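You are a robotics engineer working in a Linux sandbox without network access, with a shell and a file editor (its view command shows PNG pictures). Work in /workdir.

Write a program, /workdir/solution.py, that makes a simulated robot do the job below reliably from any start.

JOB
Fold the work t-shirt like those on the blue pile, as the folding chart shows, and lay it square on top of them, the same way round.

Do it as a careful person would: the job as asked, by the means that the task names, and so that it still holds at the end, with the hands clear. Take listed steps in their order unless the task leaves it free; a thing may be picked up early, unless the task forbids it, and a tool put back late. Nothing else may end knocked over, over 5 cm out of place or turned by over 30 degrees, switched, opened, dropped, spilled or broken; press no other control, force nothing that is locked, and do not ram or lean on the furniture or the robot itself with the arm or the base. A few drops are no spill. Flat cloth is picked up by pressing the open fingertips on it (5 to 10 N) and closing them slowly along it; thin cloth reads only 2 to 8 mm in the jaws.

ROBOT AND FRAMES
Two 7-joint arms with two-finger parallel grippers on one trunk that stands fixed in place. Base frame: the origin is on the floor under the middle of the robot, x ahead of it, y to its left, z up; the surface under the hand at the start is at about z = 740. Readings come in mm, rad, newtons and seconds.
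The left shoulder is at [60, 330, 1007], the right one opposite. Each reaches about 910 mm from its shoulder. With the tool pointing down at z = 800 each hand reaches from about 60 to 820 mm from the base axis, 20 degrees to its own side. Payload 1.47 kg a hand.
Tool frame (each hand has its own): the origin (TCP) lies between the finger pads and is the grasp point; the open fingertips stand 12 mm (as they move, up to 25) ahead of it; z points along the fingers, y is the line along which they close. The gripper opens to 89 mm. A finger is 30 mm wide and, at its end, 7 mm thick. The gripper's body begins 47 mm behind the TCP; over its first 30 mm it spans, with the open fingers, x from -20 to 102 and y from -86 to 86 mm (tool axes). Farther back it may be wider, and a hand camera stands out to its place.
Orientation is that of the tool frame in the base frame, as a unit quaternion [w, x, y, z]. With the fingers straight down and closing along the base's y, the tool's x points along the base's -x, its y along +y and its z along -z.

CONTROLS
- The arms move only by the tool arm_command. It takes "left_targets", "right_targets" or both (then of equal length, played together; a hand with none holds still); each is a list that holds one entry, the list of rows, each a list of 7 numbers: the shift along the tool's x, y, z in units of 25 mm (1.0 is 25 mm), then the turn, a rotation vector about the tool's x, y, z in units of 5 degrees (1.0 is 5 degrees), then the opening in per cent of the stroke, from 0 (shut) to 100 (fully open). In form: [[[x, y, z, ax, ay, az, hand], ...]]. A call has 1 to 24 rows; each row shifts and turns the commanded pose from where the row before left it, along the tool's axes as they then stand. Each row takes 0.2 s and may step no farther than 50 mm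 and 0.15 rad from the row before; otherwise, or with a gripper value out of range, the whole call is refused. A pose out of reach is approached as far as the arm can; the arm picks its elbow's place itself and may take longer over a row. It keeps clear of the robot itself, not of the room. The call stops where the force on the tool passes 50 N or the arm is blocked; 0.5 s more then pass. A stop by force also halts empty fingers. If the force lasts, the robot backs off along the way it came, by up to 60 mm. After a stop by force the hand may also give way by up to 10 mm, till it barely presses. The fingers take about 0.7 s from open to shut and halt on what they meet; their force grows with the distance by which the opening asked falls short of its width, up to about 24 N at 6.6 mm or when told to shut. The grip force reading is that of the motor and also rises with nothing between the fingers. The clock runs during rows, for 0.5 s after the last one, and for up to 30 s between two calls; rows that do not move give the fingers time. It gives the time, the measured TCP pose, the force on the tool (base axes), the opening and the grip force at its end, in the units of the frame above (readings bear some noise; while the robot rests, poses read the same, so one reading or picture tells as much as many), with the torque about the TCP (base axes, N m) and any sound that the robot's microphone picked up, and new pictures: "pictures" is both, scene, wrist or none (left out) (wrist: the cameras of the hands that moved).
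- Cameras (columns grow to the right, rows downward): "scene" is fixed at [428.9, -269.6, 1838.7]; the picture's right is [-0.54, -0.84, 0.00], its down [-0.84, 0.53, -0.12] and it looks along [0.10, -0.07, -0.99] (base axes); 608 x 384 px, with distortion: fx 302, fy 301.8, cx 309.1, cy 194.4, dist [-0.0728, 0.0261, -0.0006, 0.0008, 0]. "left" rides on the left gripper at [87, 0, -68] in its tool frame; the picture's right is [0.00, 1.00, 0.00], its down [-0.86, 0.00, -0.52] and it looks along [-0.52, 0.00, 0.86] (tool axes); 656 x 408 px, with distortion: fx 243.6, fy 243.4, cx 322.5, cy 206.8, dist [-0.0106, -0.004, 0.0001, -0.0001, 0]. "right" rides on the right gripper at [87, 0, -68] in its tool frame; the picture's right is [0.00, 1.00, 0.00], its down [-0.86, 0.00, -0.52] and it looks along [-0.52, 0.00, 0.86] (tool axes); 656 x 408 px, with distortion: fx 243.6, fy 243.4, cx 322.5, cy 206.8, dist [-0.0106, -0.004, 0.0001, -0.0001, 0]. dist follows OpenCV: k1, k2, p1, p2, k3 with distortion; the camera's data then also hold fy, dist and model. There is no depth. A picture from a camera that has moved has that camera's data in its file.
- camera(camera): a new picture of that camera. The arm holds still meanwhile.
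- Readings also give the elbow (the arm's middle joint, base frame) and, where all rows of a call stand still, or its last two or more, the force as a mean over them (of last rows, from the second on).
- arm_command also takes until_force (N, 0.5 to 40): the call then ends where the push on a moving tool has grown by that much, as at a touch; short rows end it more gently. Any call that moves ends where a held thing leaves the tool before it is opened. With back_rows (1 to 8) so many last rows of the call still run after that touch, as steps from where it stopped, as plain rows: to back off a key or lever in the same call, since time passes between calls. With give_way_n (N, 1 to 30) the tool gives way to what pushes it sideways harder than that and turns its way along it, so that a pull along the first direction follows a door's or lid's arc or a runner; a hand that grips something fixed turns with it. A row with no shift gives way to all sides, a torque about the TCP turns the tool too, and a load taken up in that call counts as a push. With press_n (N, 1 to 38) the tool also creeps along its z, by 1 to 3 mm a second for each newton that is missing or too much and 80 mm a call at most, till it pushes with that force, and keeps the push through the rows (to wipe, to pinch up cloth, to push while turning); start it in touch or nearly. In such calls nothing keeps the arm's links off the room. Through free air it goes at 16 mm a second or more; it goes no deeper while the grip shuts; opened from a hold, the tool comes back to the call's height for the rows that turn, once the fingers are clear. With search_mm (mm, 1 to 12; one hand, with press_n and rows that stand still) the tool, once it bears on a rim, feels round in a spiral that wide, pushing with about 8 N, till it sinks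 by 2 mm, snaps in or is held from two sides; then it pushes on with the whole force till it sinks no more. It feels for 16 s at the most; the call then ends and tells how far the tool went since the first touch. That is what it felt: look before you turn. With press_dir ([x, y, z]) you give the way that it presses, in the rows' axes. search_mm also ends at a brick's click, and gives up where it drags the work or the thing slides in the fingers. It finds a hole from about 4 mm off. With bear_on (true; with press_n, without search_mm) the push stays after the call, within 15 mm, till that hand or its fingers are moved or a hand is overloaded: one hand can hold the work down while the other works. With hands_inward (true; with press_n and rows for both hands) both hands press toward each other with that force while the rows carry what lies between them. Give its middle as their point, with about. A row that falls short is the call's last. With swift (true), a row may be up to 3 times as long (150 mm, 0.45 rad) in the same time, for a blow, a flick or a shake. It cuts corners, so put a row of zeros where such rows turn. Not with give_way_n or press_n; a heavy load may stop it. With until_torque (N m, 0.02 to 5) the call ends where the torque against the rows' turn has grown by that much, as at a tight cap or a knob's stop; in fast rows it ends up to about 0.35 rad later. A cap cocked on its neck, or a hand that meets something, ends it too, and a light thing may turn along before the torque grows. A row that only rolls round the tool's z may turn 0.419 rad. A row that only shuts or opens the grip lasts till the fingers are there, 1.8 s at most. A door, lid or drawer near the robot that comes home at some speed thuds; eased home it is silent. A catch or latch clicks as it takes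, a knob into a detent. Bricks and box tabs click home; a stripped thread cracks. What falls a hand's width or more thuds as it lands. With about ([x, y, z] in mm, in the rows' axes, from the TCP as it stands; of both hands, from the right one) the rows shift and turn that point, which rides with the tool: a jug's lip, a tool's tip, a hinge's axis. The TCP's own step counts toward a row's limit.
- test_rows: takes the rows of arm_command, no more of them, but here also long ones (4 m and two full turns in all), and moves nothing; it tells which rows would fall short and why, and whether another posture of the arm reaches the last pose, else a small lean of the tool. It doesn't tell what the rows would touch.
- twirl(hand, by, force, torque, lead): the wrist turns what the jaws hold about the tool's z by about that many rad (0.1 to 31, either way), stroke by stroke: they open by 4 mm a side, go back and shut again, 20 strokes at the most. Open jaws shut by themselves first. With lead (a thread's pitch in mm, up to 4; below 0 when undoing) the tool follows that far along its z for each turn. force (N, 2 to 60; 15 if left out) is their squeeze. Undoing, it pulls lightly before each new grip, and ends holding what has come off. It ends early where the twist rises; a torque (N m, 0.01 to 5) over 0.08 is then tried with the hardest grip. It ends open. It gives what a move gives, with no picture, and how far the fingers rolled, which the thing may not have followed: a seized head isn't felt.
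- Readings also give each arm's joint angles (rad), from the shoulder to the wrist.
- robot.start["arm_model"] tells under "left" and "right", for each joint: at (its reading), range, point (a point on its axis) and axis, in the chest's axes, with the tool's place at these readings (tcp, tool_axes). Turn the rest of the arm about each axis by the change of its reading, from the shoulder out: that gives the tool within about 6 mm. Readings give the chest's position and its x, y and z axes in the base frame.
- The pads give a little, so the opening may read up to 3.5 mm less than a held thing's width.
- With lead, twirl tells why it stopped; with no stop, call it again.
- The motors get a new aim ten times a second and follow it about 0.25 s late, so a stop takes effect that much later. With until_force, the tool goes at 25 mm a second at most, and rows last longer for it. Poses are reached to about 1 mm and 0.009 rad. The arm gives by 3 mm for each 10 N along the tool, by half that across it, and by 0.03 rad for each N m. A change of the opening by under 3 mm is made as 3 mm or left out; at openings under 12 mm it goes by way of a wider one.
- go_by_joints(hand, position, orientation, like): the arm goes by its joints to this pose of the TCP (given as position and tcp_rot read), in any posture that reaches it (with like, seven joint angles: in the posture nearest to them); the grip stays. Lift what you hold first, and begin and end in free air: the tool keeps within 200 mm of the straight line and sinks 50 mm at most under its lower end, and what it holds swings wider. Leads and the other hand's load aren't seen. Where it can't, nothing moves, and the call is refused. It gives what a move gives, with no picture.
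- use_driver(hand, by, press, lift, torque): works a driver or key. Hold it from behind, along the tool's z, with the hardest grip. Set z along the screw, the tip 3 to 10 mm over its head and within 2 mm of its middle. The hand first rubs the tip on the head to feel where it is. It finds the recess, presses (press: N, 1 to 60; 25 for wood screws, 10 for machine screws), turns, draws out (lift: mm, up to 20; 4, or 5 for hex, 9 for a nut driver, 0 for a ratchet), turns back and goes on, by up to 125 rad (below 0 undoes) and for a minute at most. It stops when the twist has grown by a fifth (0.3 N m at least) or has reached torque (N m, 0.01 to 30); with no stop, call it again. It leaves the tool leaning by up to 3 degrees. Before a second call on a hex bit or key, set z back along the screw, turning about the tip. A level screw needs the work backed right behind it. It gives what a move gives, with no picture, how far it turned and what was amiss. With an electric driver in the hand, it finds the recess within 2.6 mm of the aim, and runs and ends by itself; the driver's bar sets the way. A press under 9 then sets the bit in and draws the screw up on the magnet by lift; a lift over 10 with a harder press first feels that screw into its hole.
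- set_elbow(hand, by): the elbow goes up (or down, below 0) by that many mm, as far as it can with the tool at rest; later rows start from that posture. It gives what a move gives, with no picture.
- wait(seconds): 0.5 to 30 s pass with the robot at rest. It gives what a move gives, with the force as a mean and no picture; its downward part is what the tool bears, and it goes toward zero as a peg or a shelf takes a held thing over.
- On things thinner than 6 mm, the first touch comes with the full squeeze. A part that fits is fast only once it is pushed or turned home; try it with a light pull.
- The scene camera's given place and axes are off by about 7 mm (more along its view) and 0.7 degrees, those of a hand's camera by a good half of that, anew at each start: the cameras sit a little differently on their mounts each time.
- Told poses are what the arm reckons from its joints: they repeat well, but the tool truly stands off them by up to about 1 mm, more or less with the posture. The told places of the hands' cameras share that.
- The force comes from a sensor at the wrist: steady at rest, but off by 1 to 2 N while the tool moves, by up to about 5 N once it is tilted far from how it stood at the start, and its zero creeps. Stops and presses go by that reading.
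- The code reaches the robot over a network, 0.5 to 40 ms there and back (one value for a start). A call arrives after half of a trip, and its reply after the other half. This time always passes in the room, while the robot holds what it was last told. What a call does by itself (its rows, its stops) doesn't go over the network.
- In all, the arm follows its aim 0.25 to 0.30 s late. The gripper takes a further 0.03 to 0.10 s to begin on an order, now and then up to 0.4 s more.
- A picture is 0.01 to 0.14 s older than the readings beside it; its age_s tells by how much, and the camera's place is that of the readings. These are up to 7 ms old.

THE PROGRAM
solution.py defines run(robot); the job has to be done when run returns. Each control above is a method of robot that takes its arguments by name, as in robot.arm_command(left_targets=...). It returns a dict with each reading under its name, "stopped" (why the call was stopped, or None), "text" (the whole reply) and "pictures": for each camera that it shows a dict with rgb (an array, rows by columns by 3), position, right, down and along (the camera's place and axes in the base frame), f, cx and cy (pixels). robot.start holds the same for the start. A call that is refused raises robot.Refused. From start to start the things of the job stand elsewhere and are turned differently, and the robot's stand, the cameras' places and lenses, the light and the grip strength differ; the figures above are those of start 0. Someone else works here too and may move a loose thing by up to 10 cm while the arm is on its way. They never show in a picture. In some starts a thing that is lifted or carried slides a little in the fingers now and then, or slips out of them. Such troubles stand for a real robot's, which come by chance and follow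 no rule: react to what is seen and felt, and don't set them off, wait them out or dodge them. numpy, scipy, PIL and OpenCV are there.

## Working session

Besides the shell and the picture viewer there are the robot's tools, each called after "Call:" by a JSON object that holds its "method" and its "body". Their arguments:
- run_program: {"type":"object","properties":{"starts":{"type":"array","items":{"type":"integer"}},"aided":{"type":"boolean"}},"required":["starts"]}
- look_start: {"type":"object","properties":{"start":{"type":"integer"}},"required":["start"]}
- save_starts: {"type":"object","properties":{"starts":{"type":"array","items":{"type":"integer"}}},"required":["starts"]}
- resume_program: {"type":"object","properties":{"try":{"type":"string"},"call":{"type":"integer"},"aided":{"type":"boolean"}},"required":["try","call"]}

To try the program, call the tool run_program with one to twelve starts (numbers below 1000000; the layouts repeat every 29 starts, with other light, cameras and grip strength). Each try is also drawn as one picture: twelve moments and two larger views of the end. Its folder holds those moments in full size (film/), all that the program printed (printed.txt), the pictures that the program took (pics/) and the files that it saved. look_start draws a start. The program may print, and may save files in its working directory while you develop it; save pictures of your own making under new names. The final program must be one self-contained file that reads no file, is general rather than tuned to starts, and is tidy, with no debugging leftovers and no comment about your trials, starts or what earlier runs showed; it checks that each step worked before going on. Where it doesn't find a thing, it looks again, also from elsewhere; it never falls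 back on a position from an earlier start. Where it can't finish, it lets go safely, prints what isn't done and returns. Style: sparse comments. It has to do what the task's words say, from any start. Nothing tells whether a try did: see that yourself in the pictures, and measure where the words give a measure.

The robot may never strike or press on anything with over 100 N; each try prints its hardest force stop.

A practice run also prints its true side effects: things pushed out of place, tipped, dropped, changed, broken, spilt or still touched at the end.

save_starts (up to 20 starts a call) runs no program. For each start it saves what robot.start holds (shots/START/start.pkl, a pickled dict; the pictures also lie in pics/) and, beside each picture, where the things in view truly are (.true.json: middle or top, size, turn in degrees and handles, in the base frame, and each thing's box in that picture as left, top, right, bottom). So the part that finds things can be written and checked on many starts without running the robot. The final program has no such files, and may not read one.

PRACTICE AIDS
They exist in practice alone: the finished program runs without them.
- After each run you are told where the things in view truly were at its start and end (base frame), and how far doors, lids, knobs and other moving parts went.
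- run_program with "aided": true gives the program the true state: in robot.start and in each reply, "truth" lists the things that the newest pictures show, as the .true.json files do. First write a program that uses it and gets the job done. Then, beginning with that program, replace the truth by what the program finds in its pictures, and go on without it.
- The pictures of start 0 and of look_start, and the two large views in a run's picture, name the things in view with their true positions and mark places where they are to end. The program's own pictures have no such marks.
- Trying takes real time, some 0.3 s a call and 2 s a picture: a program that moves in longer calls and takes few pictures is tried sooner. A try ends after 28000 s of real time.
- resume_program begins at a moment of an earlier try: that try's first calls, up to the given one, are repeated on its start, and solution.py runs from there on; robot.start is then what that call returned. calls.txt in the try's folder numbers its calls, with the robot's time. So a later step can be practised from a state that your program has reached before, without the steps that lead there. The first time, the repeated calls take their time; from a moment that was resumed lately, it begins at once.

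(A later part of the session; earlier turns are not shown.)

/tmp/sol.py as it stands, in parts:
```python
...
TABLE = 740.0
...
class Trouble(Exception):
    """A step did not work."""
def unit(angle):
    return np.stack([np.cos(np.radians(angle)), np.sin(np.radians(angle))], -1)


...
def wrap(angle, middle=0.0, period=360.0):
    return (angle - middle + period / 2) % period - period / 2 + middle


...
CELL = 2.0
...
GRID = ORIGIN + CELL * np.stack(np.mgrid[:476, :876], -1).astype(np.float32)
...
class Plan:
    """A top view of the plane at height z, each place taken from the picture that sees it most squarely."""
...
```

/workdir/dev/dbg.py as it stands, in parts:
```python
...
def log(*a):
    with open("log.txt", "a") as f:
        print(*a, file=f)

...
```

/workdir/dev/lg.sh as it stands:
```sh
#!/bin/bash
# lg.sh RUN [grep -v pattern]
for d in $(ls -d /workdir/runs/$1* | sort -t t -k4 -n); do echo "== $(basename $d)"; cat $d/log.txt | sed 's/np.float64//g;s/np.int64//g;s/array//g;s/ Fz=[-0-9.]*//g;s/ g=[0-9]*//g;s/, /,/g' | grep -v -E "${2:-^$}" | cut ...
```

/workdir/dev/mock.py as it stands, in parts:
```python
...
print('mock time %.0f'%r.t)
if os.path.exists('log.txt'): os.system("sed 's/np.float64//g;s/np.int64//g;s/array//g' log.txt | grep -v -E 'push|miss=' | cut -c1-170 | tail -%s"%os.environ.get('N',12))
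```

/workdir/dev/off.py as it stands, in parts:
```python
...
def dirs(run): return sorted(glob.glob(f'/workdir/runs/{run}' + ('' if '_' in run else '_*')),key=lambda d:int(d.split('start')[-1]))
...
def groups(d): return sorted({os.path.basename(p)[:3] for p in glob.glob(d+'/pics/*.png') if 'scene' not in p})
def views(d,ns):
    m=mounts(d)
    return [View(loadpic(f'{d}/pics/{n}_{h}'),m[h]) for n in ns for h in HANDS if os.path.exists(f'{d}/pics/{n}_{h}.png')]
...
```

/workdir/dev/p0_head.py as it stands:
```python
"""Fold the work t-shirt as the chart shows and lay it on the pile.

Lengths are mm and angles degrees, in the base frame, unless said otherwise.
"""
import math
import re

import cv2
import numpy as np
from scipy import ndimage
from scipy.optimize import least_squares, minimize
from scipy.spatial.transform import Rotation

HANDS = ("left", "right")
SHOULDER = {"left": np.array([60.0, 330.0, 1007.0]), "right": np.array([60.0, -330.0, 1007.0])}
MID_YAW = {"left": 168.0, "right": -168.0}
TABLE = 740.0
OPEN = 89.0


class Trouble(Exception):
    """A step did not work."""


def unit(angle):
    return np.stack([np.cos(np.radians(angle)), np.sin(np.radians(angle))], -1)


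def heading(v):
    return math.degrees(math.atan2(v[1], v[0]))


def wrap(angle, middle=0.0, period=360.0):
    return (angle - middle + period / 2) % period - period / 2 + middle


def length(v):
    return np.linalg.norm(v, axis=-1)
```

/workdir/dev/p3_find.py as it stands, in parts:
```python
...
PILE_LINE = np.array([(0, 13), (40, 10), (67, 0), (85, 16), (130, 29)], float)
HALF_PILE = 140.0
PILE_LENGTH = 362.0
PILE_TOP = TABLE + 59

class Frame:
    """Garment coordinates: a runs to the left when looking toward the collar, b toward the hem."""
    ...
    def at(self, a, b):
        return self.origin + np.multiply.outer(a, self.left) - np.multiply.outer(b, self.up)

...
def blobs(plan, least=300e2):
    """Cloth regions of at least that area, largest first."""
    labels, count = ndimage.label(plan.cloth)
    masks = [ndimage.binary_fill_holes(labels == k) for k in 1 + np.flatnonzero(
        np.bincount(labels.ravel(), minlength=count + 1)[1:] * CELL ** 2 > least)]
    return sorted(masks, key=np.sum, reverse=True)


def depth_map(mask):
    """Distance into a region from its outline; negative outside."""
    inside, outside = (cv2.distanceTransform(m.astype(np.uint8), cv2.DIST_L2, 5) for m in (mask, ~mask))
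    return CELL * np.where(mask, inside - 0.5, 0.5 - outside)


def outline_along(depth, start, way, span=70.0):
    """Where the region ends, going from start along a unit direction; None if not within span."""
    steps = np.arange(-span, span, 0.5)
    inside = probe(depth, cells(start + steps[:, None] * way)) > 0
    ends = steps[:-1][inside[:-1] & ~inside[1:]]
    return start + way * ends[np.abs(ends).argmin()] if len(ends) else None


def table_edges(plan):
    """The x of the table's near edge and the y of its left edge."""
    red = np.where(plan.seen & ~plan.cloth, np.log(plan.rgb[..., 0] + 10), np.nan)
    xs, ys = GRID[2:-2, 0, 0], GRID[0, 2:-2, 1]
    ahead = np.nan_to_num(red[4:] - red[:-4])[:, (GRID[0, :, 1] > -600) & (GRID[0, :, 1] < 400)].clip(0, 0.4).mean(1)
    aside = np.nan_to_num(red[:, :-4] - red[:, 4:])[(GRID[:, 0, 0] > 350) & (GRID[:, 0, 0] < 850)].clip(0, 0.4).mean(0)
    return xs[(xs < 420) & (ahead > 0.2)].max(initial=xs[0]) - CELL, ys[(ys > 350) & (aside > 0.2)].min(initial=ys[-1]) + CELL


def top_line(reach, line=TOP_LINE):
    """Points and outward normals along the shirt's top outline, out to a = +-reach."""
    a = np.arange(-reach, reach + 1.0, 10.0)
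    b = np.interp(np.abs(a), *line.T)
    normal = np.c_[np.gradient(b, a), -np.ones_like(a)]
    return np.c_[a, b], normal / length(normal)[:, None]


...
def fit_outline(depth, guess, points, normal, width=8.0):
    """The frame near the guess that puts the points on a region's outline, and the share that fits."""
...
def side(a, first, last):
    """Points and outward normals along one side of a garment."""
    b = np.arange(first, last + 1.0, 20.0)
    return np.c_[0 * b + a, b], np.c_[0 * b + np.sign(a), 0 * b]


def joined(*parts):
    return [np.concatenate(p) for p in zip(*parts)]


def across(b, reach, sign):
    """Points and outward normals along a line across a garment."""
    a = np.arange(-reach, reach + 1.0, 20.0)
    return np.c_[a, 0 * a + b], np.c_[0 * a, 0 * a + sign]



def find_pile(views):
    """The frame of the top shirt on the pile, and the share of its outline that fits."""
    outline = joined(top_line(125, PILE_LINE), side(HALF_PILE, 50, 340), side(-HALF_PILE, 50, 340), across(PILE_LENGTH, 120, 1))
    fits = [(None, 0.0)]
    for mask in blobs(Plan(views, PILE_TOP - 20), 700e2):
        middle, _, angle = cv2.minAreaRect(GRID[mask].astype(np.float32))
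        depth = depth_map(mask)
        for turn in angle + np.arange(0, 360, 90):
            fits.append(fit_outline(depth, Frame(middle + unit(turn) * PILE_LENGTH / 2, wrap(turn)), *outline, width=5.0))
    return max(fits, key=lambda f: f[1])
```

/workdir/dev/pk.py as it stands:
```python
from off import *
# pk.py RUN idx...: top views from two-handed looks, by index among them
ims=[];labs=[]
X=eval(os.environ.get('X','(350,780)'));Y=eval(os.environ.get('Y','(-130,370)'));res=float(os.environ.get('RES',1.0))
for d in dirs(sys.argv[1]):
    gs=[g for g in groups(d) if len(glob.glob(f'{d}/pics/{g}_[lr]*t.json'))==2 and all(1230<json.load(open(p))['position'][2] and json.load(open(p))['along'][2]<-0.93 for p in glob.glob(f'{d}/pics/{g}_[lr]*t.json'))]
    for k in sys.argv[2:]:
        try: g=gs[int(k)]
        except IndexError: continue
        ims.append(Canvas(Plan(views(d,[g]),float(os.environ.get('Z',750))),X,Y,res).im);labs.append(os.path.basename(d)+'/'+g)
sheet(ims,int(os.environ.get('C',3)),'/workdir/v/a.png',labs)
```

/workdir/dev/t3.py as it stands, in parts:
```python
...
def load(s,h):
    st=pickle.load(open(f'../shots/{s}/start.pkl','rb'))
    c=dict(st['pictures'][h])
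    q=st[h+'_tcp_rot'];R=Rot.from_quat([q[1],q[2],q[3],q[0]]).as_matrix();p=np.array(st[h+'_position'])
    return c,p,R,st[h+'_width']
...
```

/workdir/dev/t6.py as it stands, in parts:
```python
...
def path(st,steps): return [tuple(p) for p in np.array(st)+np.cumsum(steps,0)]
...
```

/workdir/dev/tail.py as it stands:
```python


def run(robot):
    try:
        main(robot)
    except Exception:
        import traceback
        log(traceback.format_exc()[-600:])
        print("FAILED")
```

```bash
cd /workdir/dev; W=170 ./lg.sh 035_start1104 "^   T|push"
```

```text
== 035_start1104
layout 1104 (-1,112,70,50,0,None)
grips [613. 110.] 33 0.73 [(([368.,222.]),317,(0)),(([ 616.,-158.]),-71,(0))]
shut     t=22 real=69 l w=3.3 miss=5.3 | r w=3.3 miss=8.0 [[590,26,766],[326,62,790],[626,-277,741],[260,246,741]] [589,96,744] 796.0 0.44
lay 490 -169.2653772258721 414.4846227741279 1358.75 226.7793260323498
hang     t=31 real=196 l w=3.3 miss=0.9 | r w=3.3 miss=0.6 [[717,-117,770],[267,-140,769],[264,-124,1272],[766,-116,1288]] [493,-210,1273] 1374.0 0.13
laid     t=38 real=281 l w=3.3 miss=1.4 | r w=2.6 miss=2.8 [[712,-126,742],[273,-149,742],[224,361,741],[783,360,741]] [489,321,746] 776.0 0.82
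look     t=45 real=315 l w=88.4 miss=0.5 | r w=88.8 miss=1.4 [[712,-126,742],[273,-149,742],[222,360,741],[783,360,741]] [489,320,746] 775.0 0.83
laid [491. 509.] 90.8 0.97
lack {-128: 77,128: 77}
look     t=64 real=419 l w=88.8 miss=0.5 | r w=88.8 miss=0.8 [[712,-126,742],[273,-149,742],[222,360,741],[783,360,741]] [487,385,760] 799.0 0.88
lack {-128: 41,128: 19}
look     t=76 real=456 l w=88.8 miss=1.2 | r w=88.8 miss=1.4 [[712,-126,742],[273,-149,742],[222,360,741],[783,360,741]] [473,459,742] 791.0 0.9
lack {-128: 7,128: 19}
flat [481. 494.] 92.1 0.71
side [-234.  610.] [148. 145.] [80. 12.]
shut     t=85 real=509 l w=3.6 miss=6.2 | r w=3.6 miss=8.1 [[703,-125,742],[273,-149,742],[222,360,741],[778,367,743]] [473,459,742] 791.0 0.88
drag     t=87 real=528 l w=3.6 miss=0.2 | r w=3.6 miss=1.0 [[731,-124,748],[287,-108,743],[231,378,744],[826,348,741]] [572,495,742] 773.0 0.91
look     t=95 real=591 l w=88.4 miss=0.6 | r w=88.4 miss=0.6 [[587,-155,765],[287,-107,743],[231,378,744],[752,352,753]] [577,497,742] 772.0 0.75
half [583. 514.] 84.2 0.97
side [223. 610.] [148. 140.] None
shut     t=102 real=636 l w=3.6 miss=3.8 | r w=3.6 miss=3.3 [[584,-154,765],[297,-88,746],[246,392,747],[751,352,754]] [575,497,742] 772.0 0.74
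look     t=111 real=707 l w=88.8 miss=0.7 | r w=88.8 miss=0.4 [[585,-154,765],[436,-120,775],[373,415,749],[751,352,754]] [576,497,742] 776.0 0.58
sleeve 203 171
shut     t=119 real=757 l w=2.6 miss=6.4 | r w=88.8 miss=0.2 [[585,-154,765],[436,-120,775],[373,415,749],[743,356,747]] [576,497,742] 776.0 0.58
sleeve 217 154
shut     t=129 real=855 l w=4.0 miss=4.1 | r w=88.8 miss=0.3 [[585,-155,765],[436,-120,775],[372,413,748],[532,368,760]] [576,497,742] 777.0 0.57
look     t=138 real=918 l w=88.8 miss=1.0 | r w=88.8 miss=0.2 [[585,-155,765],[437,-121,775],[617,390,754],[541,372,748]] [576,497,742] 775.0 0.54
centred [586. 512.] 83.7
edges [[144,-137],[140,-143],[145,-146],[145,-141],[138,-145]]
hem [-114.  674.] -15 [ 9. -4.]
hem [107. 674.] 0 [-0.  0.]
shut     t=152 real=967 l w=5.0 miss=6.5 | r w=7.3 miss=7.3 [[606,-132,773],[435,-113,776],[617,389,754],[541,371,748]] [576,497,742] 785.0 0.51
up       t=157 real=1043 l w=4.3 miss=1.1 | r w=5.0 miss=2.4 [[610,92,1038],[444,113,1030],[607,254,755],[530,239,748]] [571,367,742] 1044.0 0.29
collar [575. 386.] 82.6 0.86
down     t=160 real=1086 l w=4.3 miss=0.6 | r w=5.0 miss=1.1 [[644,260,803],[477,289,794],[607,255,752],[529,239,746]] [571,367,742] 810.0 0.29
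pile [ 451. -572.] 11.3 0.91
pile [ 451. -572.] 11.2 0.91
pile [ 401. -232.] 12.9 0.91
look     t=199 real=1165 l w=86.5 miss=0.9 | r w=88.8 miss=0.4 [[654,339,748],[502,361,751],[608,260,750],[530,247,746]] [574,370,742] 783.0 0.28
packet   t=199 real=1165 l w=86.5 miss=0.9 | r w=88.8 miss=0.4 [[654,339,748],[502,361,751],[608,260,750],[530,247,746]] [574,370,742] 783.0 0.28
centred [584. 385.] 79.7
edges [[144,-150],[148,-145],[144,-151]]
length [(350.0),(354.0),(343.0)]
corner [-115.  347.] 0 [-0.  0.]
corner [113. 342.] 0 [-0.  0.]
shut     t=211 real=1240 l w=8.9 miss=10.7 | r w=9.2 miss=8.0 [[654,337,748],[502,360,751],[608,260,751],[530,247,746]] [574,370,742] 788.0 0.25
lifted   t=216 real=1359 l w=7.6 miss=2.1 | r w=7.9 miss=1.1 [[696,335,875],[480,269,886],[564,296,947],[581,275,944]] [570,254,849] 1193.0 0.08
carried  t=222 real=1481 l w=7.6 miss=0.6 | r w=7.6 miss=0.4 [[535,-84,878],[598,-290,878],[583,-196,934],[578,-172,950]] [613,-188,847] 1195.0 0.07
placed   t=228 real=1610 l w=7.6 miss=2.7 | r w=7.9 miss=1.2 [[474,-76,800],[548,-307,803],[461,-225,818],[469,-192,818]] [564,-191,800] 855.0 0.29
pile [ 356. -220.] -164.4 0.45
on pile  t=237 real=1668 l w=88.4 miss=1.5 | r w=88.8 miss=1.9 [[472,-76,800],[541,-313,808],[456,-232,817],[466,-204,818]] [554,-211,800] 833.0 0.31
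```

```bash
cd /workdir/dev; W=260 ./lg.sh 035_start1105 "^   T|push"; W=260 ./lg.sh 035_start1103 "^   T|push" | tail -14; cat ../runs/035_start1105/calls.txt | cut -c1-150 | tail -8; cat x1.py | sed -n '/def see_pile/,$p'
```

```text
== 035_start1105
layout 1105 (1,105,80,70,0,(30,5.0,45))
grips [741. 117.] 30 0.7 [(([502.,239.]),314,(0)),(([ 733.,-152.]),-44,(30))]
shut     t=22 real=61 l w=4.1 miss=5.4 | r w=3.2 miss=6.4 [[718,17,771],[456,81,790],[738,-272,741],[397,267,742]] [707,80,742] 797.0 0.43
lay 505 -148.72590549989263 435.02409450010737 1358.75 226.89769117277655
hang     t=31 real=193 l w=4.1 miss=1.3 | r w=3.2 miss=0.7 [[711,-94,768],[269,-108,784],[232,-120,1246],[767,-92,1282]] [495,-174,1278] 1377.0 0.13
laid     t=38 real=288 l w=4.1 miss=1.7 | r w=2.7 miss=1.8 [[715,-105,741],[280,-97,708],[232,417,650],[809,375,741]] [491,354,746] 776.0 0.78
look     t=45 real=328 l w=88.3 miss=1.0 | r w=88.8 miss=1.2 [[715,-105,741],[281,-97,707],[285,400,602],[809,375,741]] [491,354,746] 776.0 0.77
laid [514. 532.] 87.3 0.96
lack {-128: 64,128: 76}
  ! t=55.5 stops so far: 1,the hardest at 50 N
  ! t=55.5 stopped in row 24 (right hand): the force on the tool passed its limit at 50 N (the readings are from after the stop); the commanded pose is now the measured one
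   stop left [381.3,455.7,779.6] [-0.1,0.2,-0.1] [-0.07,0.01,0.0] [-1.31,-0.02,0.95,2.7,-0.03,0.44,-0.34] [107.9,343.0,1300.9] [[385. 515. 780.]]
   stop right [364.3,91.2,769.2] [-0.4,0.5,0.5] [-0.06,-0.04,0.0] [-1.05,-1.12,1.8,2.1,1.52,1.14,0.0] [-29.1,-71.0,1123.1] [[365.  84. 766.]]
 "solution.py",line 918,in run
    main(robot)
    ~~~~^^^^^^^
  File "solution.py",line 870,in main
    F,mask,depth = open_yoke(W,F,128,746.5,10)
                     ~~~~~~~~~^^^^^^^^^^^^^^^^^^^^^^
  File "solution.py",line 706,in open_yoke
    A.move(*legs)
    ~~~~~~^^^^^^^
  File "solution.py",line 163,in move
    raise Trouble("a move was stopped: " + self.reply["stopped"])
<run_path>.Trouble: a move was stopped: stopped in row 24 (right hand): the force on the tool passed its limit at 50 N (the readings are from after the stop); the commanded pose is now the measured one

placed   t=229 real=1652 l w=8.0 miss=2.3 | r w=8.3 miss=3.1 [[515,-85,804],[526,-273,803],[470,-220,820],[477,-193,831]] [571,-200,800] 857.0 0.27
  ! t=231.4 stops so far: 1
  ! t=231.4 stopped in row 9 (right hand): the arm was blocked (arm near the robot's body); the commanded pose is now the measured one
   stop left [160.7,-126.3,881.0] [-1.1,-0.8,2.5] [0.12,-0.12,0.01] [1.18,0.09,0.18,2.2,-0.03,0.84,2.98] [82.0,254.0,1293.9] [[ 156. -123.  929.]]
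   stop right [186.5,-335.1,874.5] [-0.4,0.9,-0.3] [-0.11,-0.05,-0.02] [0.19,-1.03,-0.24,3.01,-0.17,1.44,-1.47] [-158.0,-385.0,1202.1] [[ 182. -335.  928.]]
)
    ~~~~~~~~~~~~^^^^^^^^^^^^^^^^^^^^^^^^^^^^^^^^^^^^^^^^^^^^^^^^^^^^^^^^^^
  File "solution.py",line 580,in smooth_off
    self.arms.move(gone(0,z) | {"rows": 3},gone(follow,z) | {"step": 22},gone(follow + 10,z + 90))
    ~~~~~~~~~~~~~~^^^^^^^^^^^^^^^^^^^^^^^^^^^^^^^^^^^^^^^^^^^^^^^^^^^^^^^^^^^^^^^^^^^^^^^^^^^^^^^^^^^^^
  File "solution.py",line 163,in move
    raise Trouble("a move was stopped: " + self.reply["stopped"])
<run_path>.Trouble: a move was stopped: stopped in row 9 (right hand): the arm was blocked (arm near the robot's body); the commanded pose is now the measured one

9 22.2 s arm_command
10 27.7 s arm_command
11 31.1 s arm_command
12 37.6 s arm_command
13 40.5 s arm_command
14 44.6 s arm_command
15 50.3 s arm_command
16 55.5 s arm_command
def see_pile(W, about, hold_left=False):
    A = W.arms
    A.move({"right": changed(A.at["right"], z=max(A.at["right"][2], 950))}, {"right": pose(np.array(about) - (0, 55), 1190, -90, OPEN, (0, 14))}, {"rows": 2}, pictures="wrist")
    P, score = find_pile(W.views())
    log("pile", P.at(0, 178).round(), round(P.angle, 1), round(score, 2))
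    return P

def push_pile(W, P, goal, angle):
    A = W.arms
    s = np.sign((goal - P.at(0, 178)) @ P.left)
    G = Frame(goal + 178 * unit(angle), angle)
    def at(F, off, z):
        return {"right": pose(F.at(-s * (HALF_PILE + 15 + off), 180), z, F.angle - 180 - s * 90, OPEN, s * 8 * F.left)}
    A.move(at(P, 30, 1000), at(P, 30, 860), at(P, 30, TABLE + 6))
    A.move(at(P, 5, TABLE + 6), at(G, 5, TABLE + 6), step=25)
    note(A, "pushed")
    A.move(at(G, 35, TABLE + 8), at(G, 35, 950))

def place(W, F, depth, P, gap, deep):
    A = W.arms
    ps = []
    for h, s in (("left", -1), ("right", 1)):
        a = F.of(outline_along(depth, F.at(s * FOLD, 120), s * F.left))[0]
        edge = outline_along(depth, F.at(a - s * 32, 25), F.up)
        ps.append(Pinch(h, edge, -F.up, 0, gap=gap, deep=deep, rise=9, scoop=14))
        log("corner", F.of(edge).round(), ps[-1].skew, ps[-1].aside.round())
    for p in ps:
        A.reposture(p.hand, changed(p.pose(), (0, -150 * (p.hand == "right")), z=900))
    W.pinch(*ps)
    b0 = np.mean([F.of(p.spot)[1] for p in ps])
    turn = wrap(P.angle + 180 - F.angle, 90)
    def at(mid, t, z, lean=0):
        G = Frame(mid, F.angle + t * turn)
        return {p.hand: pose(G.at(F.of(p.spot)[0], (1 - 2 * t) * (F.of(p.spot)[1] - b0)), z, p.yaw + t * turn, 0, lean * G.up * (p.hand == "right")) for p in ps}
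    hang = 355 - b0
    high, start = PILE_TOP + hang + 50, PILE_LENGTH + 15
    above = F.at(0, b0 + 180)
    A.move(at(F.at(0, b0), 0, 800, 5), at(F.at(0, b0 + 80), 0.1, 930, 25), at(above, 0.25, high, 25), step=30, pictures="scene")
    note(A, "lifted")
    A.move(*[at(above * (1 - t) + t * P.at(0, start) + (50 * math.sin(math.pi * t), 0), 0.25 + 0.75 * t, high, max(25 - 60 * t, 0)) for t in np.linspace(0.2, 1, 5)], {"rows": 4}, step=30, pictures="both")
    note(A, "carried")
    A.move(at(P.at(0, start), 1, PILE_TOP + hang + 5), at(P.at(0, b0 + 45), 1, PILE_TOP + 50), at(P.at(0, b0), 1, PILE_TOP + 18), step=25, pictures="both")
    note(A, "placed")
    W.release({h: P.up for h in HANDS}, follow=deep + 5)

def main(robot):
    n = start_no(robot)
    W = Worker(robot)
    F = lay(W, first_look(W))
    F, mask, depth = open_yoke(W, F, 128, 746.5, 10)
    F = fit(depth, F, "flat", top_line(190, LAID_LINE), side(-HALF_BODY, 340, 620))
    F = fold_side(W, F, depth, -1, (FOLD + 5, FOLD + 2), [565 - F.at(0, 125)[0], max(515, W.near + 265) - F.at(0, 610)[0]])
    mask, depth = survey(W, F)
    F = fit(depth, F, "half", top_line(130, LAID_LINE), side(-FOLD, 330, 620))
    far = F.of(outline_along(depth, F.at(-FOLD, 610), F.left * -1))[0]
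    fold_side(W, F, depth, 1, (FOLD + 5, far + 2 * FOLD - 3))
    mask, depth = survey(W, F)
    flip_sleeve(W, F, mask, -1)
    flip_sleeve(W, F, mask, 1)
    mask, depth = survey(W, F)
    F = centred(depth, F, 620)
    widths(F, depth, (70, 200, 350, 500, 630))
    F = fold_hem(W, F, depth)
    W.arms.move({"left": pose((520, 420), 1100, 270, OPEN)})
    home = see_pile(W, (480, -560))
    home = see_pile(W, home.at(0, 178))
    spot = np.array([home.at(0, 178)[0], F.at(0, 360)[1] - 200])
    push_pile(W, home, spot, home.angle)
    P = see_pile(W, spot)
    mask, depth = survey(W, Frame(F.at(0, -100), F.angle))
    F = centred(depth, F, 320)
    widths(F, depth, (70, 200, 330))
    log("length", [F.of(outline_along(depth, F.at(a, 350), -F.up))[1].round() for a in (-100, 0, 100)])
    place(W, F, depth, P, *((70, 55) if n in (0, 7, 4) else (80, 65)))
    W.arms.move({"left": pose((520, 300), 1100, 270, OPEN)})
    see_pile(W, P.at(0, 178))
    note(W.arms, "on pile")
    push_pile(W, P, home.at(0, 178), home.angle)
    see_pile(W, home.at(0, 178))
    note(W.arms, "end")
```

```bash
cd /workdir/dev; cat off.py tl.py ov.py; ls ../runs/035_start1104 ../runs/035_start1104/film; cat ../runs/035_start1104/calls.txt | cut -c1-120 | tail -30
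```

```text
import sys,glob,os,json,pickle,time
import numpy as np,cv2
from tl import loadpic,sheet
for f in ('p0_head.py','p1_arms.py','p2_eyes.py','p3_find.py'):
    if os.path.exists('/workdir/dev/'+f): exec(compile(open('/workdir/dev/'+f).read(),f,'exec'))
np.set_printoptions(precision=1,suppress=True,linewidth=170)
def dirs(run): return sorted(glob.glob(f'/workdir/runs/{run}' + ('' if '_' in run else '_*')),key=lambda d:int(d.split('start')[-1]))
_m={}
def mounts(d):
    s=int(d.split('start')[-1])
    cache=f'/tmp/mount{s}.pkl'
    if os.path.exists(cache): return pickle.load(open(cache,'rb'))
    m={}
    for h in HANDS:
        for p in sorted(glob.glob(f'{d}/pics/*_{h}.png'))[:4]:
            m[h]=find_mount(loadpic(p))
            if m[h] is not None: break
    pickle.dump(m,open(cache,'wb')); return m
def groups(d): return sorted({os.path.basename(p)[:3] for p in glob.glob(d+'/pics/*.png') if 'scene' not in p})
def views(d,ns):
    m=mounts(d)
    return [View(loadpic(f'{d}/pics/{n}_{h}'),m[h]) for n in ns for h in HANDS if os.path.exists(f'{d}/pics/{n}_{h}.png')]
class Canvas:
    def __init__(s,plan,X=(130,950),Y=(-400,620),res=2.0,edge=False):
        s.X,s.Y,s.res=X,Y,res
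        g=np.stack(np.meshgrid(np.arange(X[1],X[0],-res),np.arange(Y[1],Y[0],-res),indexing='ij'),-1)
        uv=cells(g).astype(np.float32)
        rgb=plan.rgb; med=np.median(rgb[plan.cloth].max(1)) if plan.cloth.any() else 100
        s.im=np.ascontiguousarray(np.clip(255*(cv2.remap(rgb,uv,None,cv2.INTER_CUBIC).clip(0)*(150/med)/255)**0.9,0,255).astype(np.uint8)[...,::-1])
        if edge:
            m=cv2.remap(plan.cloth.astype(np.uint8),uv,None,cv2.INTER_NEAREST)
            cv2.drawContours(s.im,cv2.findContours(m,cv2.RETR_LIST,cv2.CHAIN_APPROX_NONE)[0],-1,(0,255,255),1)
        from tl import drawgrid; drawgrid(s.im,X,Y,res)
    def px(s,p): return (int(round((s.Y[1]-p[1])/s.res)),int(round((s.X[1]-p[0])/s.res)))
    def dot(s,p,c=(0,255,0),r=3): cv2.circle(s.im,s.px(p),r,c,-1)
    def line(s,P,c=(0,255,0),closed=False): cv2.polylines(s.im,[np.array([s.px(p) for p in P])],closed,c,1,cv2.LINE_AA)
import json, pickle, numpy as np, cv2, glob, os
def loadpic(path):
    path=path.replace('.png','').replace('.json','')
    c=json.load(open(path+'.json'))
    for k in ('position','right','down','along','dist'): c[k]=np.array(c[k],float)
    c['rgb']=cv2.imread(path+'.png')[...,::-1].copy()
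    return c
def project(c,P):
    d=np.asarray(P,float)-c['position']
    z=d@c['along']; zz=np.where(z>1,z,np.nan)
    x=d@c['right']/zz; y=d@c['down']/zz
    k1,k2,p1,p2,k3=c['dist']; r2=x*x+y*y
    r2=np.where(r2<3.2,r2,np.nan)
    s=1+k1*r2+k2*r2*r2+k3*r2**3
    xd=x*s+2*p1*x*y+p2*(r2+2*x*x); yd=y*s+p1*(r2+2*y*y)+2*p2*x*y
    return np.stack([c['f']*xd+c['cx'],c['fy']*yd+c['cy']],-1)
def ortho(c,z=742,x=(100,1150),y=(-1000,700),res=2.0,grid=True):
    xs=np.arange(x[1],x[0],-res); ys=np.arange(y[1],y[0],-res)
    X,Y=np.meshgrid(xs,ys,indexing='ij')
    uv=np.nan_to_num(project(c,np.stack([X,Y,X*0+z],-1)),nan=-10).astype(np.float32)
    im=cv2.remap(c['rgb'][...,::-1].copy(),uv[...,0],uv[...,1],cv2.INTER_CUBIC)
    if grid: drawgrid(im,x,y,res)
    return im
def drawgrid(im,x,y,res):
    for gx in range(int(np.ceil(x[0]/100))*100,int(x[1]),100):
        r=int((x[1]-gx)/res); cv2.putText(im,str(gx),(0,r+4),0,0.4,(0,0,255),1)
        for gy in range(int(np.ceil(y[0]/100))*100,int(y[1]),100):
            cv2.drawMarker(im,(int((y[1]-gy)/res),r),(0,0,255),cv2.MARKER_CROSS,5)
    for gy in range(int(np.ceil(y[0]/100))*100,int(y[1]),100):
        cv2.putText(im,str(gy),(int((y[1]-gy)/res)-12,12),0,0.4,(0,0,255),1)
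def sheet(ims,cols,out=None,labels=None):
    h=max(i.shape[0] for i in ims); w=max(i.shape[1] for i in ims)
    rows=-(-len(ims)//cols); S=np.zeros((rows*h,cols*w,3),np.uint8)
    for k,i in enumerate(ims):
        i=i.copy()
        if labels: cv2.putText(i,str(labels[k]),(4,i.shape[0]-6),0,0.5,(0,255,255),1)
        S[k//cols*h:k//cols*h+i.shape[0],k%cols*w:k%cols*w+i.shape[1]]=i
    if out: cv2.imwrite(out,S)
    return S
import sys
from tl import *
def bright(im): return (255*(im/255.)**0.75).astype(np.uint8)
if __name__=='__main__':
    ims=[];labs=[]
    res=float(os.environ.get('RES',1.6)); z=float(os.environ.get('Z',745))
    X=eval(os.environ.get('X','(130,950)')); Y=eval(os.environ.get('Y','(-400,650)'))
    for f in sys.argv[1:]:
        raw=f.endswith(':r'); f=f.replace(':r','')
        run,name=f.split('/'); p=sorted(glob.glob(f'/workdir/runs/{run}*/pics/*{name}.png'))[-1]
        ims.append(bright(cv2.imread(p) if raw else ortho(loadpic(p),z,X,Y,res))); labs.append(run+'/'+os.path.basename(p))
    sheet(ims,int(os.environ.get('C',2)),'/workdir/v/a.png',labs)
../runs/035_start1104:
calls.txt
film
film.png
log.txt
pics
printed.txt
solution.py

../runs/035_start1104/film:
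00_0s.png
01_22s.png
02_38s.png
03_57s.png
04_76s.png
05_93s.png
06_106s.png
07_129s.png
08_157s.png
09_187s.png
10_211s.png
11_244s.png
55 156.8 s arm_command
56 160.1 s arm_command
57 163.0 s arm_command
58 166.6 s arm_command
59 172.7 s arm_command
60 174.1 s arm_command
61 175.6 s arm_command
62 181.9 s arm_command
63 183.7 s arm_command
64 187.4 s arm_command
65 189.2 s arm_command
66 194.6 s arm_command
67 195.5 s arm_command
68 198.8 s arm_command
69 202.8 s go_by_joints
70 206.0 s go_by_joints
71 207.5 s arm_command
72 208.7 s arm_command
73 210.8 s arm_command
74 215.8 s arm_command
75 221.9 s arm_command
76 225.9 s arm_command
77 227.8 s arm_command
78 230.4 s arm_command
79 234.1 s arm_command
80 236.8 s arm_command
81 239.0 s arm_command
82 240.7 s arm_command
83 242.1 s arm_command
84 244.1 s arm_command
```

```bash
cd /workdir/runs; for d in 03[235]_*; do echo -n "$d: "; grep -E '^shut' $d/log.txt | sed -E 's/.* l w=([0-9.]+) .* r w=([0-9.]+) .*/\1,\2/' | sed 's/,88.[0-9]//' | tr '\n' ' '; grep -E '^(grips|laid \[|flat|half|collar|pile)' $d/log.txt | sed -E 's/np.float64//g; s/^grips \[.*\] +[-0-9]+ ([0-9.]+) .*/g\1/; s/^(.)[a-z]+ \[.*\] [-0-9.]+ ([0-9.]+)$/\1\2/' | tr '\n' ' '; echo; done; for d in 03[235]_*; do echo -n "$d: ";  grep -E '^(lack|sleeve|edges|length)' $d/log.txt | sed 's/np.float64//g; s/-128: //; s/128: //; s/ //g' | tr '\n' ' ' | cut -c1-260; echo; done
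```

```text
032_start0: 3.5,4.0 4.0,3.2 2.4,3.2 3.2 3.5 7.2,6.7 8.3,8.0 g0.71 l0.98 f0.86 h0.95 c0.69 p0.89 p0.79 p0.91 p0.58 p0.63 
032_start10: 3.7,3.7 4.4,4.4 3.7,3.7 3.9 3.9 6.0,6.4 9.9,9.9 g0.76 l0.94 f0.71 h0.8 c0.85 p0.92 p0.91 p0.91 p0.61 p0.62 
032_start22: 3.1,3.1 3.5,3.8 3.8,2.8 3.5 3.8 4.9,6.3 11.5,6.6 g0.75 l0.95 f0.76 h0.89 c0.75 p0.92 p0.84 p0.93 p0.73 p0.65 
032_start3: 3.2,5.2 3.6,3.6 3.2,3.6 2.8 3.6 6.0,6.0 7.6,6.4 g0.69 l0.97 f0.86 h0.93 c0.8 p0.88 p0.91 p0.91 p0.7 p0.72 
032_start4: 4.1,3.7 4.1,4.4 4.1,3.1 2.4 4.1 6.1,6.1 8.2,8.5 g0.74 l0.95 f0.77 h0.88 c0.84 p0.92 p0.91 p0.91 p0.66 p0.65 
032_start7: 3.1,4.7 3.9,3.5 3.1,3.5 2.3 3.5 7.0,6.2 9.0,7.0 g0.73 l0.93 f0.78 h0.9 c0.82 p0.92 p0.92 p0.92 p0.68 p0.68 
033_start1016: 4.4,3.2 g0.73 l0.94 f0.55 
033_start1017: 3.6,3.2 4.0,3.6 3.2,2.9 3.6 3.6 6.5,5.2 12.4,10.4 g0.73 l0.94 f0.82 h0.81 c0.85 p0.92 p0.92 p0.91 p0.55 p0.56 
033_start1020: 3.6,3.2 3.6,3.2 4.9,4.0 4.0 4.0 5.9,6.8 12.1,9.2 g0.67 l0.98 f0.78 h0.97 c0.83 p0.69 p0.91 p0.92 p0.56 p0.57 
033_start1021: 3.1,3.9 3.6,3.1 3.9,3.9 3.1 3.6 5.3,5.9 8.7,9.2 g0.66 l0.99 f0.8 h0.95 c0.85 p0.9 p0.9 p0.91 p0.55 p0.55 
033_start1023: 3.8,3.5 6.4,3.5 3.2,3.8 3.5,89.0 6.4,6.4 11.2,11.5 g0.72 l0.98 f0.72 h0.88 c0.83 p0.91 p0.91 p0.9 p0.52 p0.51 
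033_start1042: 3.2,3.2 4.4,3.2 4.4,4.0 3.2 3.6 6.4,6.4 15.6,9.6 g0.71 l0.98 f0.71 h0.77 c0.79 p0.93 p0.91 p0.92 p0.43 p0.43 
035_start1100: 4.0,3.2 4.0,4.0 4.5,3.2 3.2 3.5 7.2,6.4 10.9,11.5 g0.72 l0.91 f0.8 h0.82 c0.73 p0.94 p0.92 p0.92 p0.48 
035_start1101: 3.1,3.6 3.9,3.9 3.9,3.9 3.6 3.9 6.4,6.4 11.2,11.5 g0.71 l0.96 f0.54 h0.81 c0.88 p0.89 p0.92 p0.91 p0.49 
035_start1102: 3.5,3.5 4.8,3.5 4.8,3.5 3.2 4.8 6.1,6.4 12.8,13.4 g0.69 l0.98 f0.86 h0.96 c0.82 p0.93 p0.93 p0.9 p0.52 
035_start1103: 3.5,4.0 4.0,3.5 4.0,4.0 4.0 3.5 6.4,7.2 9.9,9.1 g0.68 l0.98 f0.78 h0.91 c0.83 p0.9 p0.91 p0.91 
035_start1104: 3.3,3.3 3.6,3.6 3.6,3.6 2.6 4.0 5.0,7.3 8.9,9.2 g0.73 l0.97 f0.71 h0.97 c0.86 p0.91 p0.91 p0.91 p0.45 
035_start1105: 4.1,3.2 g0.7 l0.96 
035_start1106: 3.1,3.1 4.1,2.7 3.7,3.7 3.1 4.1 6.5,6.5 13.9,9.2 2.4,2.7 g0.71 l0.92 f0.79 h0.9 c0.82 p0.92 p0.9 p0.9 p0.49 p0.48 p0.43 
035_start1107: 3.1,3.1 3.6,4.0 4.0,3.6 2.7 4.4 5.7,7.6 8.4,8.0 g0.68 l0.99 f0.66 h0.94 c0.79 p0.69 p0.91 p0.9 p0.43 
032_start0: lack{74,84} lack{30,8} lack{10,7} sleeve204158 sleeve216172 edges[[139,-145],[144,-142],[148,-146],[144,-144],[133,-141]] edges[[139,-142],[141,-140],[144,-134]] length[(334.0),(342.0),(340.0)] 

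032_start10: lack{80,84} lack{47,6} lack{14,6} sleeve187171 sleeve222155 edges[[145,-135],[140,-143],[142,-151],[148,-151],[146,-139]] edges[[144,-146],[143,-145],[142,-153]] length[(348.0),(358.0),(347.0)] 

032_start22: lack{79,82} lack{33,14} lack{7,14} sleeve215176 sleeve216157 edges[[136,-138],[134,-137],[145,-132],[143,-142],[138,-149]] edges[[148,-148],[137,-135],[138,-145]] length[(346.0),(353.0),(350.0)] 

032_start3: lack{66,68} lack{26,-4} lack{4,-4} sleeve210160 sleeve217169 edges[[132,-140],[136,-136],[145,-137],[144,-143],[132,-143]] edges[[142,-144],[144,-139],[137,-145]] length[(347.0),(356.0),(347.0)] 

032_start4: lack{83,79} lack{35,27} lack{12,4} sleeve220161 sleeve213158 edges[[139,-142],[138,-142],[146,-136],[146,-143],[137,-146]] edges[[142,-138],[134,-144],[140,-144]] length[(344.0),(356.0),(356.0)] 

032_start7: lack{74,80} lack{36,16} lack{2,12} sleeve214178 sleeve216158 edges[[141,-137],[139,-142],[144,-143],[141,-138],[132,-147]] edges[[142,-143],[139,-144],[124,-135]] length[(337.0),(349.0),(336.0)] 

033_start1016: lack{82,86} lack{22,-20} lack{12,-20} 

033_start1017: lack{86,78} lack{28,10} lack{12,10} sleeve199176 sleeve218150 edges[[146,-142],[144,-145],[150,-150],[152,-150],[139,-145]] edges[[146,-147],[141,-144],[147,-152]] length[(354.0),(363.0),(356.0)] 

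033_start1020: lack{73,79} lack{32,6} lack{4,5} sleeve202161 sleeve227164 edges[[142,-145],[142,-140],[146,-146],[145,-146],[142,-137]] edges[[141,-143],[142,-138],[144,-148]] length[(354.0),(364.0),(354.0)] 

033_start1021: lack{70,66} lack{26,10} lack{2,8} sleeve207184 sleeve216156 edges[[142,-146],[144,-142],[147,-146],[144,-141],[136,-152]] edges[[142,-144],[144,-140],[146,-144]] length[(361.0),(368.0),(359.0)] 

033_start1023: lack{84,83} lack{62,11} lack{14,13} sleeve217148 edges[[147,-141],[145,-147],[151,-152],[148,-144],[140,-142]] edges[[144,-140],[140,-143],[134,-148]] length[(354.0),(358.0),(348.0)] 

033_start1042: lack{73,69} lack{31,7} lack{3,7} sleeve214159 sleeve221143 edges[[142,-138],[139,-142],[146,-145],[149,-146],[136,-153]] edges[[145,-149],[145,-142],[143,-149]] length[(345.0),(352.0),(343.0)] 

035_start1100: lack{76,76} lack{26,13} lack{7,11} sleeve201162 sleeve219159 edges[[146,-143],[144,-146],[150,-150],[148,-145],[131,-140]] edges[[144,-141],[142,-145],[149,-141]] length[(340.0),(344.0),(338.0)] 

035_start1101: lack{79,69} lack{67,17} lack{17,15} sleeve211163 sleeve210150 edges[[147,-140],[141,-141],[145,-145],[148,-148],[142,-142]] edges[[140,-144],[138,-142],[147,-141]] length[(376.0),(380.0),(371.0)] 

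035_start1102: lack{79,74} lack{35,10} lack{13,10} sleeve199175 sleeve223165 edges[[140,-144],[143,-142],[149,-149],[149,-149],[141,-141]] edges[[145,-143],[141,-139],[145,-145]] length[(364.0),(364.0),(351.0)] 

035_start1103: lack{74,76} lack{22,20} lack{9,20} sleeve206173 sleeve220149 edges[[144,-144],[140,-143],[142,-144],[146,-142],[136,-138]] edges[[142,-142],[144,-141],[124,-139]] length[(350.0),(350.0),(338.0)] 

035_start1104: lack{77,77} lack{41,19} lack{7,19} sleeve203171 sleeve217154 edges[[144,-137],[140,-143],[145,-146],[145,-141],[138,-145]] edges[[144,-150],[148,-145],[144,-151]] length[(350.0),(354.0),(343.0)] 

035_start1105: lack{64,76} 

035_start1106: lack{70,69} lack{29,9} lack{0,9} sleeve206178 sleeve209165 edges[[137,-138],[142,-144],[149,-146],[141,-136],[138,-161]] edges[[147,-153],[143,-144],[134,-151]] length[(355.0),(354.0),(340.0)] 

035_start1107: lack{70,75} lack{18,-7} sleeve194162 sleeve218171 edges[[138,-145],[142,-140],[146,-148],[148,-148],[145,-139]] edges[[142,-138],[140,-141],[132,-144]] length[(346.0),(352.0),(338.0)] 
```

```bash
cd /workdir/dev; mkdir -p old; cp p*.py dbg.py tail.py old/; mv e*.py x[1-5].py t[1-7].py lib0.py chain.py old/ 2>/dev/null
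python3 - <<'EOF'
import re
s=open('p3_find.py').read()
s=s.replace('''    """Where the region ends, going from start along a unit direction; None if not within span."""''','''    """Where the region ends, going along a unit direction, within span of start."""''')
s=s.replace('''    return start + way * ends[np.abs(ends).argmin()] if len(ends) else None
''','''    if not len(ends):
        raise Trouble("an edge of the shirt is not where it should be")
    return start + way * ends[np.abs(ends).argmin()]
''')
a=s.index('def table_edges'); b=s.index('def top_line')
s=s[:a]+'''def near_edge(plan):
    """The x of the table's near edge."""
    red = np.where(plan.seen & ~plan.cloth, np.log(plan.rgb[..., 0] + 10), np.nan)
    xs, ys = GRID[2:-2, 0, 0], GRID[0, :, 1]
    rise = np.nan_to_num(red[4:] - red[:-4])[:, (ys > -600) & (ys < 400)].clip(0, 0.4).mean(1)
    return xs[(xs < 420) & (rise > 0.2)].max(initial=xs[0]) - CELL


def shows_print(plan, mask):
    """Whether the light lettering of the shirt's front shows in a region."""
    red = plan.rgb[..., 0][depth_map(mask) > 20]
    return (red > 2.2 * np.median(red) + 10).sum() * CELL ** 2 > 300


'''+s[b:]
a=s.index('\n\n\ndef find_pile')
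s=s[:a].rstrip()+'''


def find_pile(views, height, like=None):
    """The frame of the topmost shirt on the pile (turned about like that, if given), and the share that fits."""
    outline = joined(top_line(125, PILE_LINE), side(HALF_PILE, 50, 340), side(-HALF_PILE, 50, 340),
                     across(PILE_LENGTH, 120))
    fits = [(None, 0.0)]
    for mask in blobs(Plan(views, height), 700e2):
        middle, _, angle = cv2.minAreaRect(GRID[mask].astype(np.float32))
        depth = depth_map(mask)
        for turn in angle + np.arange(0, 360, 90):
            if like is None or abs(wrap(turn - like)) < 45:
                fits.append(fit_outline(depth, Frame(middle + unit(turn) * PILE_MIDDLE, wrap(turn)), *outline, width=5.0))
    return max(fits, key=lambda f: f[1])
'''
s=s.replace('''def across(b, reach, sign):
    """Points and outward normals along a line across a garment."""
    a = np.arange(-reach, reach + 1.0, 20.0)
    return np.c_[a, 0 * a + b], np.c_[0 * a, 0 * a + sign]''','''def across(b, reach):
    """Points and outward normals along a garment's lower end."""
    a = np.arange(-reach, reach + 1.0, 20.0)
    return np.c_[a, 0 * a + b], np.c_[0 * a, 0 * a + 1]''')
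s=s.replace("PILE_TOP = TABLE + 59","PILE_MIDDLE = 178.0\nPILE_TOP = TABLE + 59")
open('p3_find.py','w').write(s)
EOF
cat > t8.py <<'EOF'
from off import *
for d in dirs('035')+dirs('033')+dirs('032'):
    gs=[g for g in groups(d) if len(glob.glob(f'{d}/pics/{g}_[lr]*t.json'))==2 and all(1230<json.load(open(p))['position'][2] and json.load(open(p))['along'][2]<-0.93 for p in glob.glob(f'{d}/pics/{g}_[lr]*t.json'))]
    out=[]
    for G in [gs[:2]]+[[g] for g in gs[2:]]:
        v=views(d,G); plan=Plan(v); m=blobs(plan)[0]
        red=plan.rgb[...,0][depth_map(m)>20]
        out.append(int((red>2.2*np.median(red)+10).sum()*4))
    P,sc=find_pile(views(d,gs[:2]),PILE_TOP-20)
    print(os.path.basename(d),out,P.at(0,178).round(),round(P.angle),round(sc,2),near_edge(Plan(views(d,gs[:2]))))
EOF
time python3 t8.py
```

```text
035_start1100 [0, 0, 0, 0, 0, 0, 0, 5500] [ 476. -618.] -4 0.92 256.0
035_start1101 [0, 0, 0, 0, 0, 0, 0, 0] [ 439. -660.] 9 0.8 206.0
035_start1102 [0, 0, 0, 0, 0, 0, 0, 5464] [ 527. -616.] 4 0.92 302.0
035_start1103 [0, 0, 0, 0, 0, 0, 0, 4960] [ 431. -592.] 0 0.91 208.0
035_start1104 [0, 0, 0, 0, 0, 0, 0, 4888] [ 451. -573.] 11 0.92 208.0
035_start1105 [0, 0] [ 562. -537.] 6 0.91 306.0
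035_start1106 [0, 0, 0, 0, 0, 0, 0, 5040] [ 425. -573.] -2 0.93 204.0
035_start1107 [0, 0, 0, 0, 0, 0, 4468] [ 527. -476.] 5 0.86 304.0
033_start1016 [0, 0, 0, 0] [ 424. -587.] 0 0.93 204.0
033_start1017 [0, 0, 0, 0, 0, 0, 0, 5420] [ 451. -570.] 11 0.92 206.0
033_start1020 [0, 0, 0, 0, 0, 0, 0, 5660] [ 524. -479.] 5 0.84 302.0
033_start1021 [0, 0, 0, 0, 0, 0, 0, 5324] [ 447. -521.] -6 0.91 204.0
033_start1023 [0, 0, 0, 0, 0, 0, 0, 5744] [ 521. -565.] -5 0.91 256.0
033_start1042 [0, 0, 0, 0, 0, 0, 0, 5720] [ 473. -620.] -4 0.92 254.0
032_start0 [0, 0, 0, 0, 0, 0, 0, 5536] [ 528. -614.] 4 0.92 306.0
032_start3 [0, 0, 0, 0, 0, 0, 0, 5520] [ 561. -534.] 6 0.9 304.0
032_start4 [0, 0, 0, 0, 12, 160, 8, 5336] [ 423. -572.] -2 0.93 202.0
032_start7 [0, 0, 0, 0, 0, 0, 0, 5600] [ 468. -556.] 5 0.93 204.0
032_start10 [0, 0, 0, 0, 0, 0, 0, 5212] [ 414. -557.] -1 0.93 204.0
032_start22 [0, 0, 0, 0, 0, 0, 0, 5612] [ 445. -666.] -6 0.85 204.0
real	0m44.353s
user	0m40.964s
sys	0m5.465s
```

```bash
cd /workdir/dev; RES=1.3 X="(200,950)" Y="(-400,450)" C=2 python3 pk.py 035_start1104 0 1 2 3 && cp ../v/a.png ../v/b.png; RES=1.6 X="(200,950)" Y="(-400,450)" C=3 python3 pk.py 032 1
```

```text
(no output)
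```

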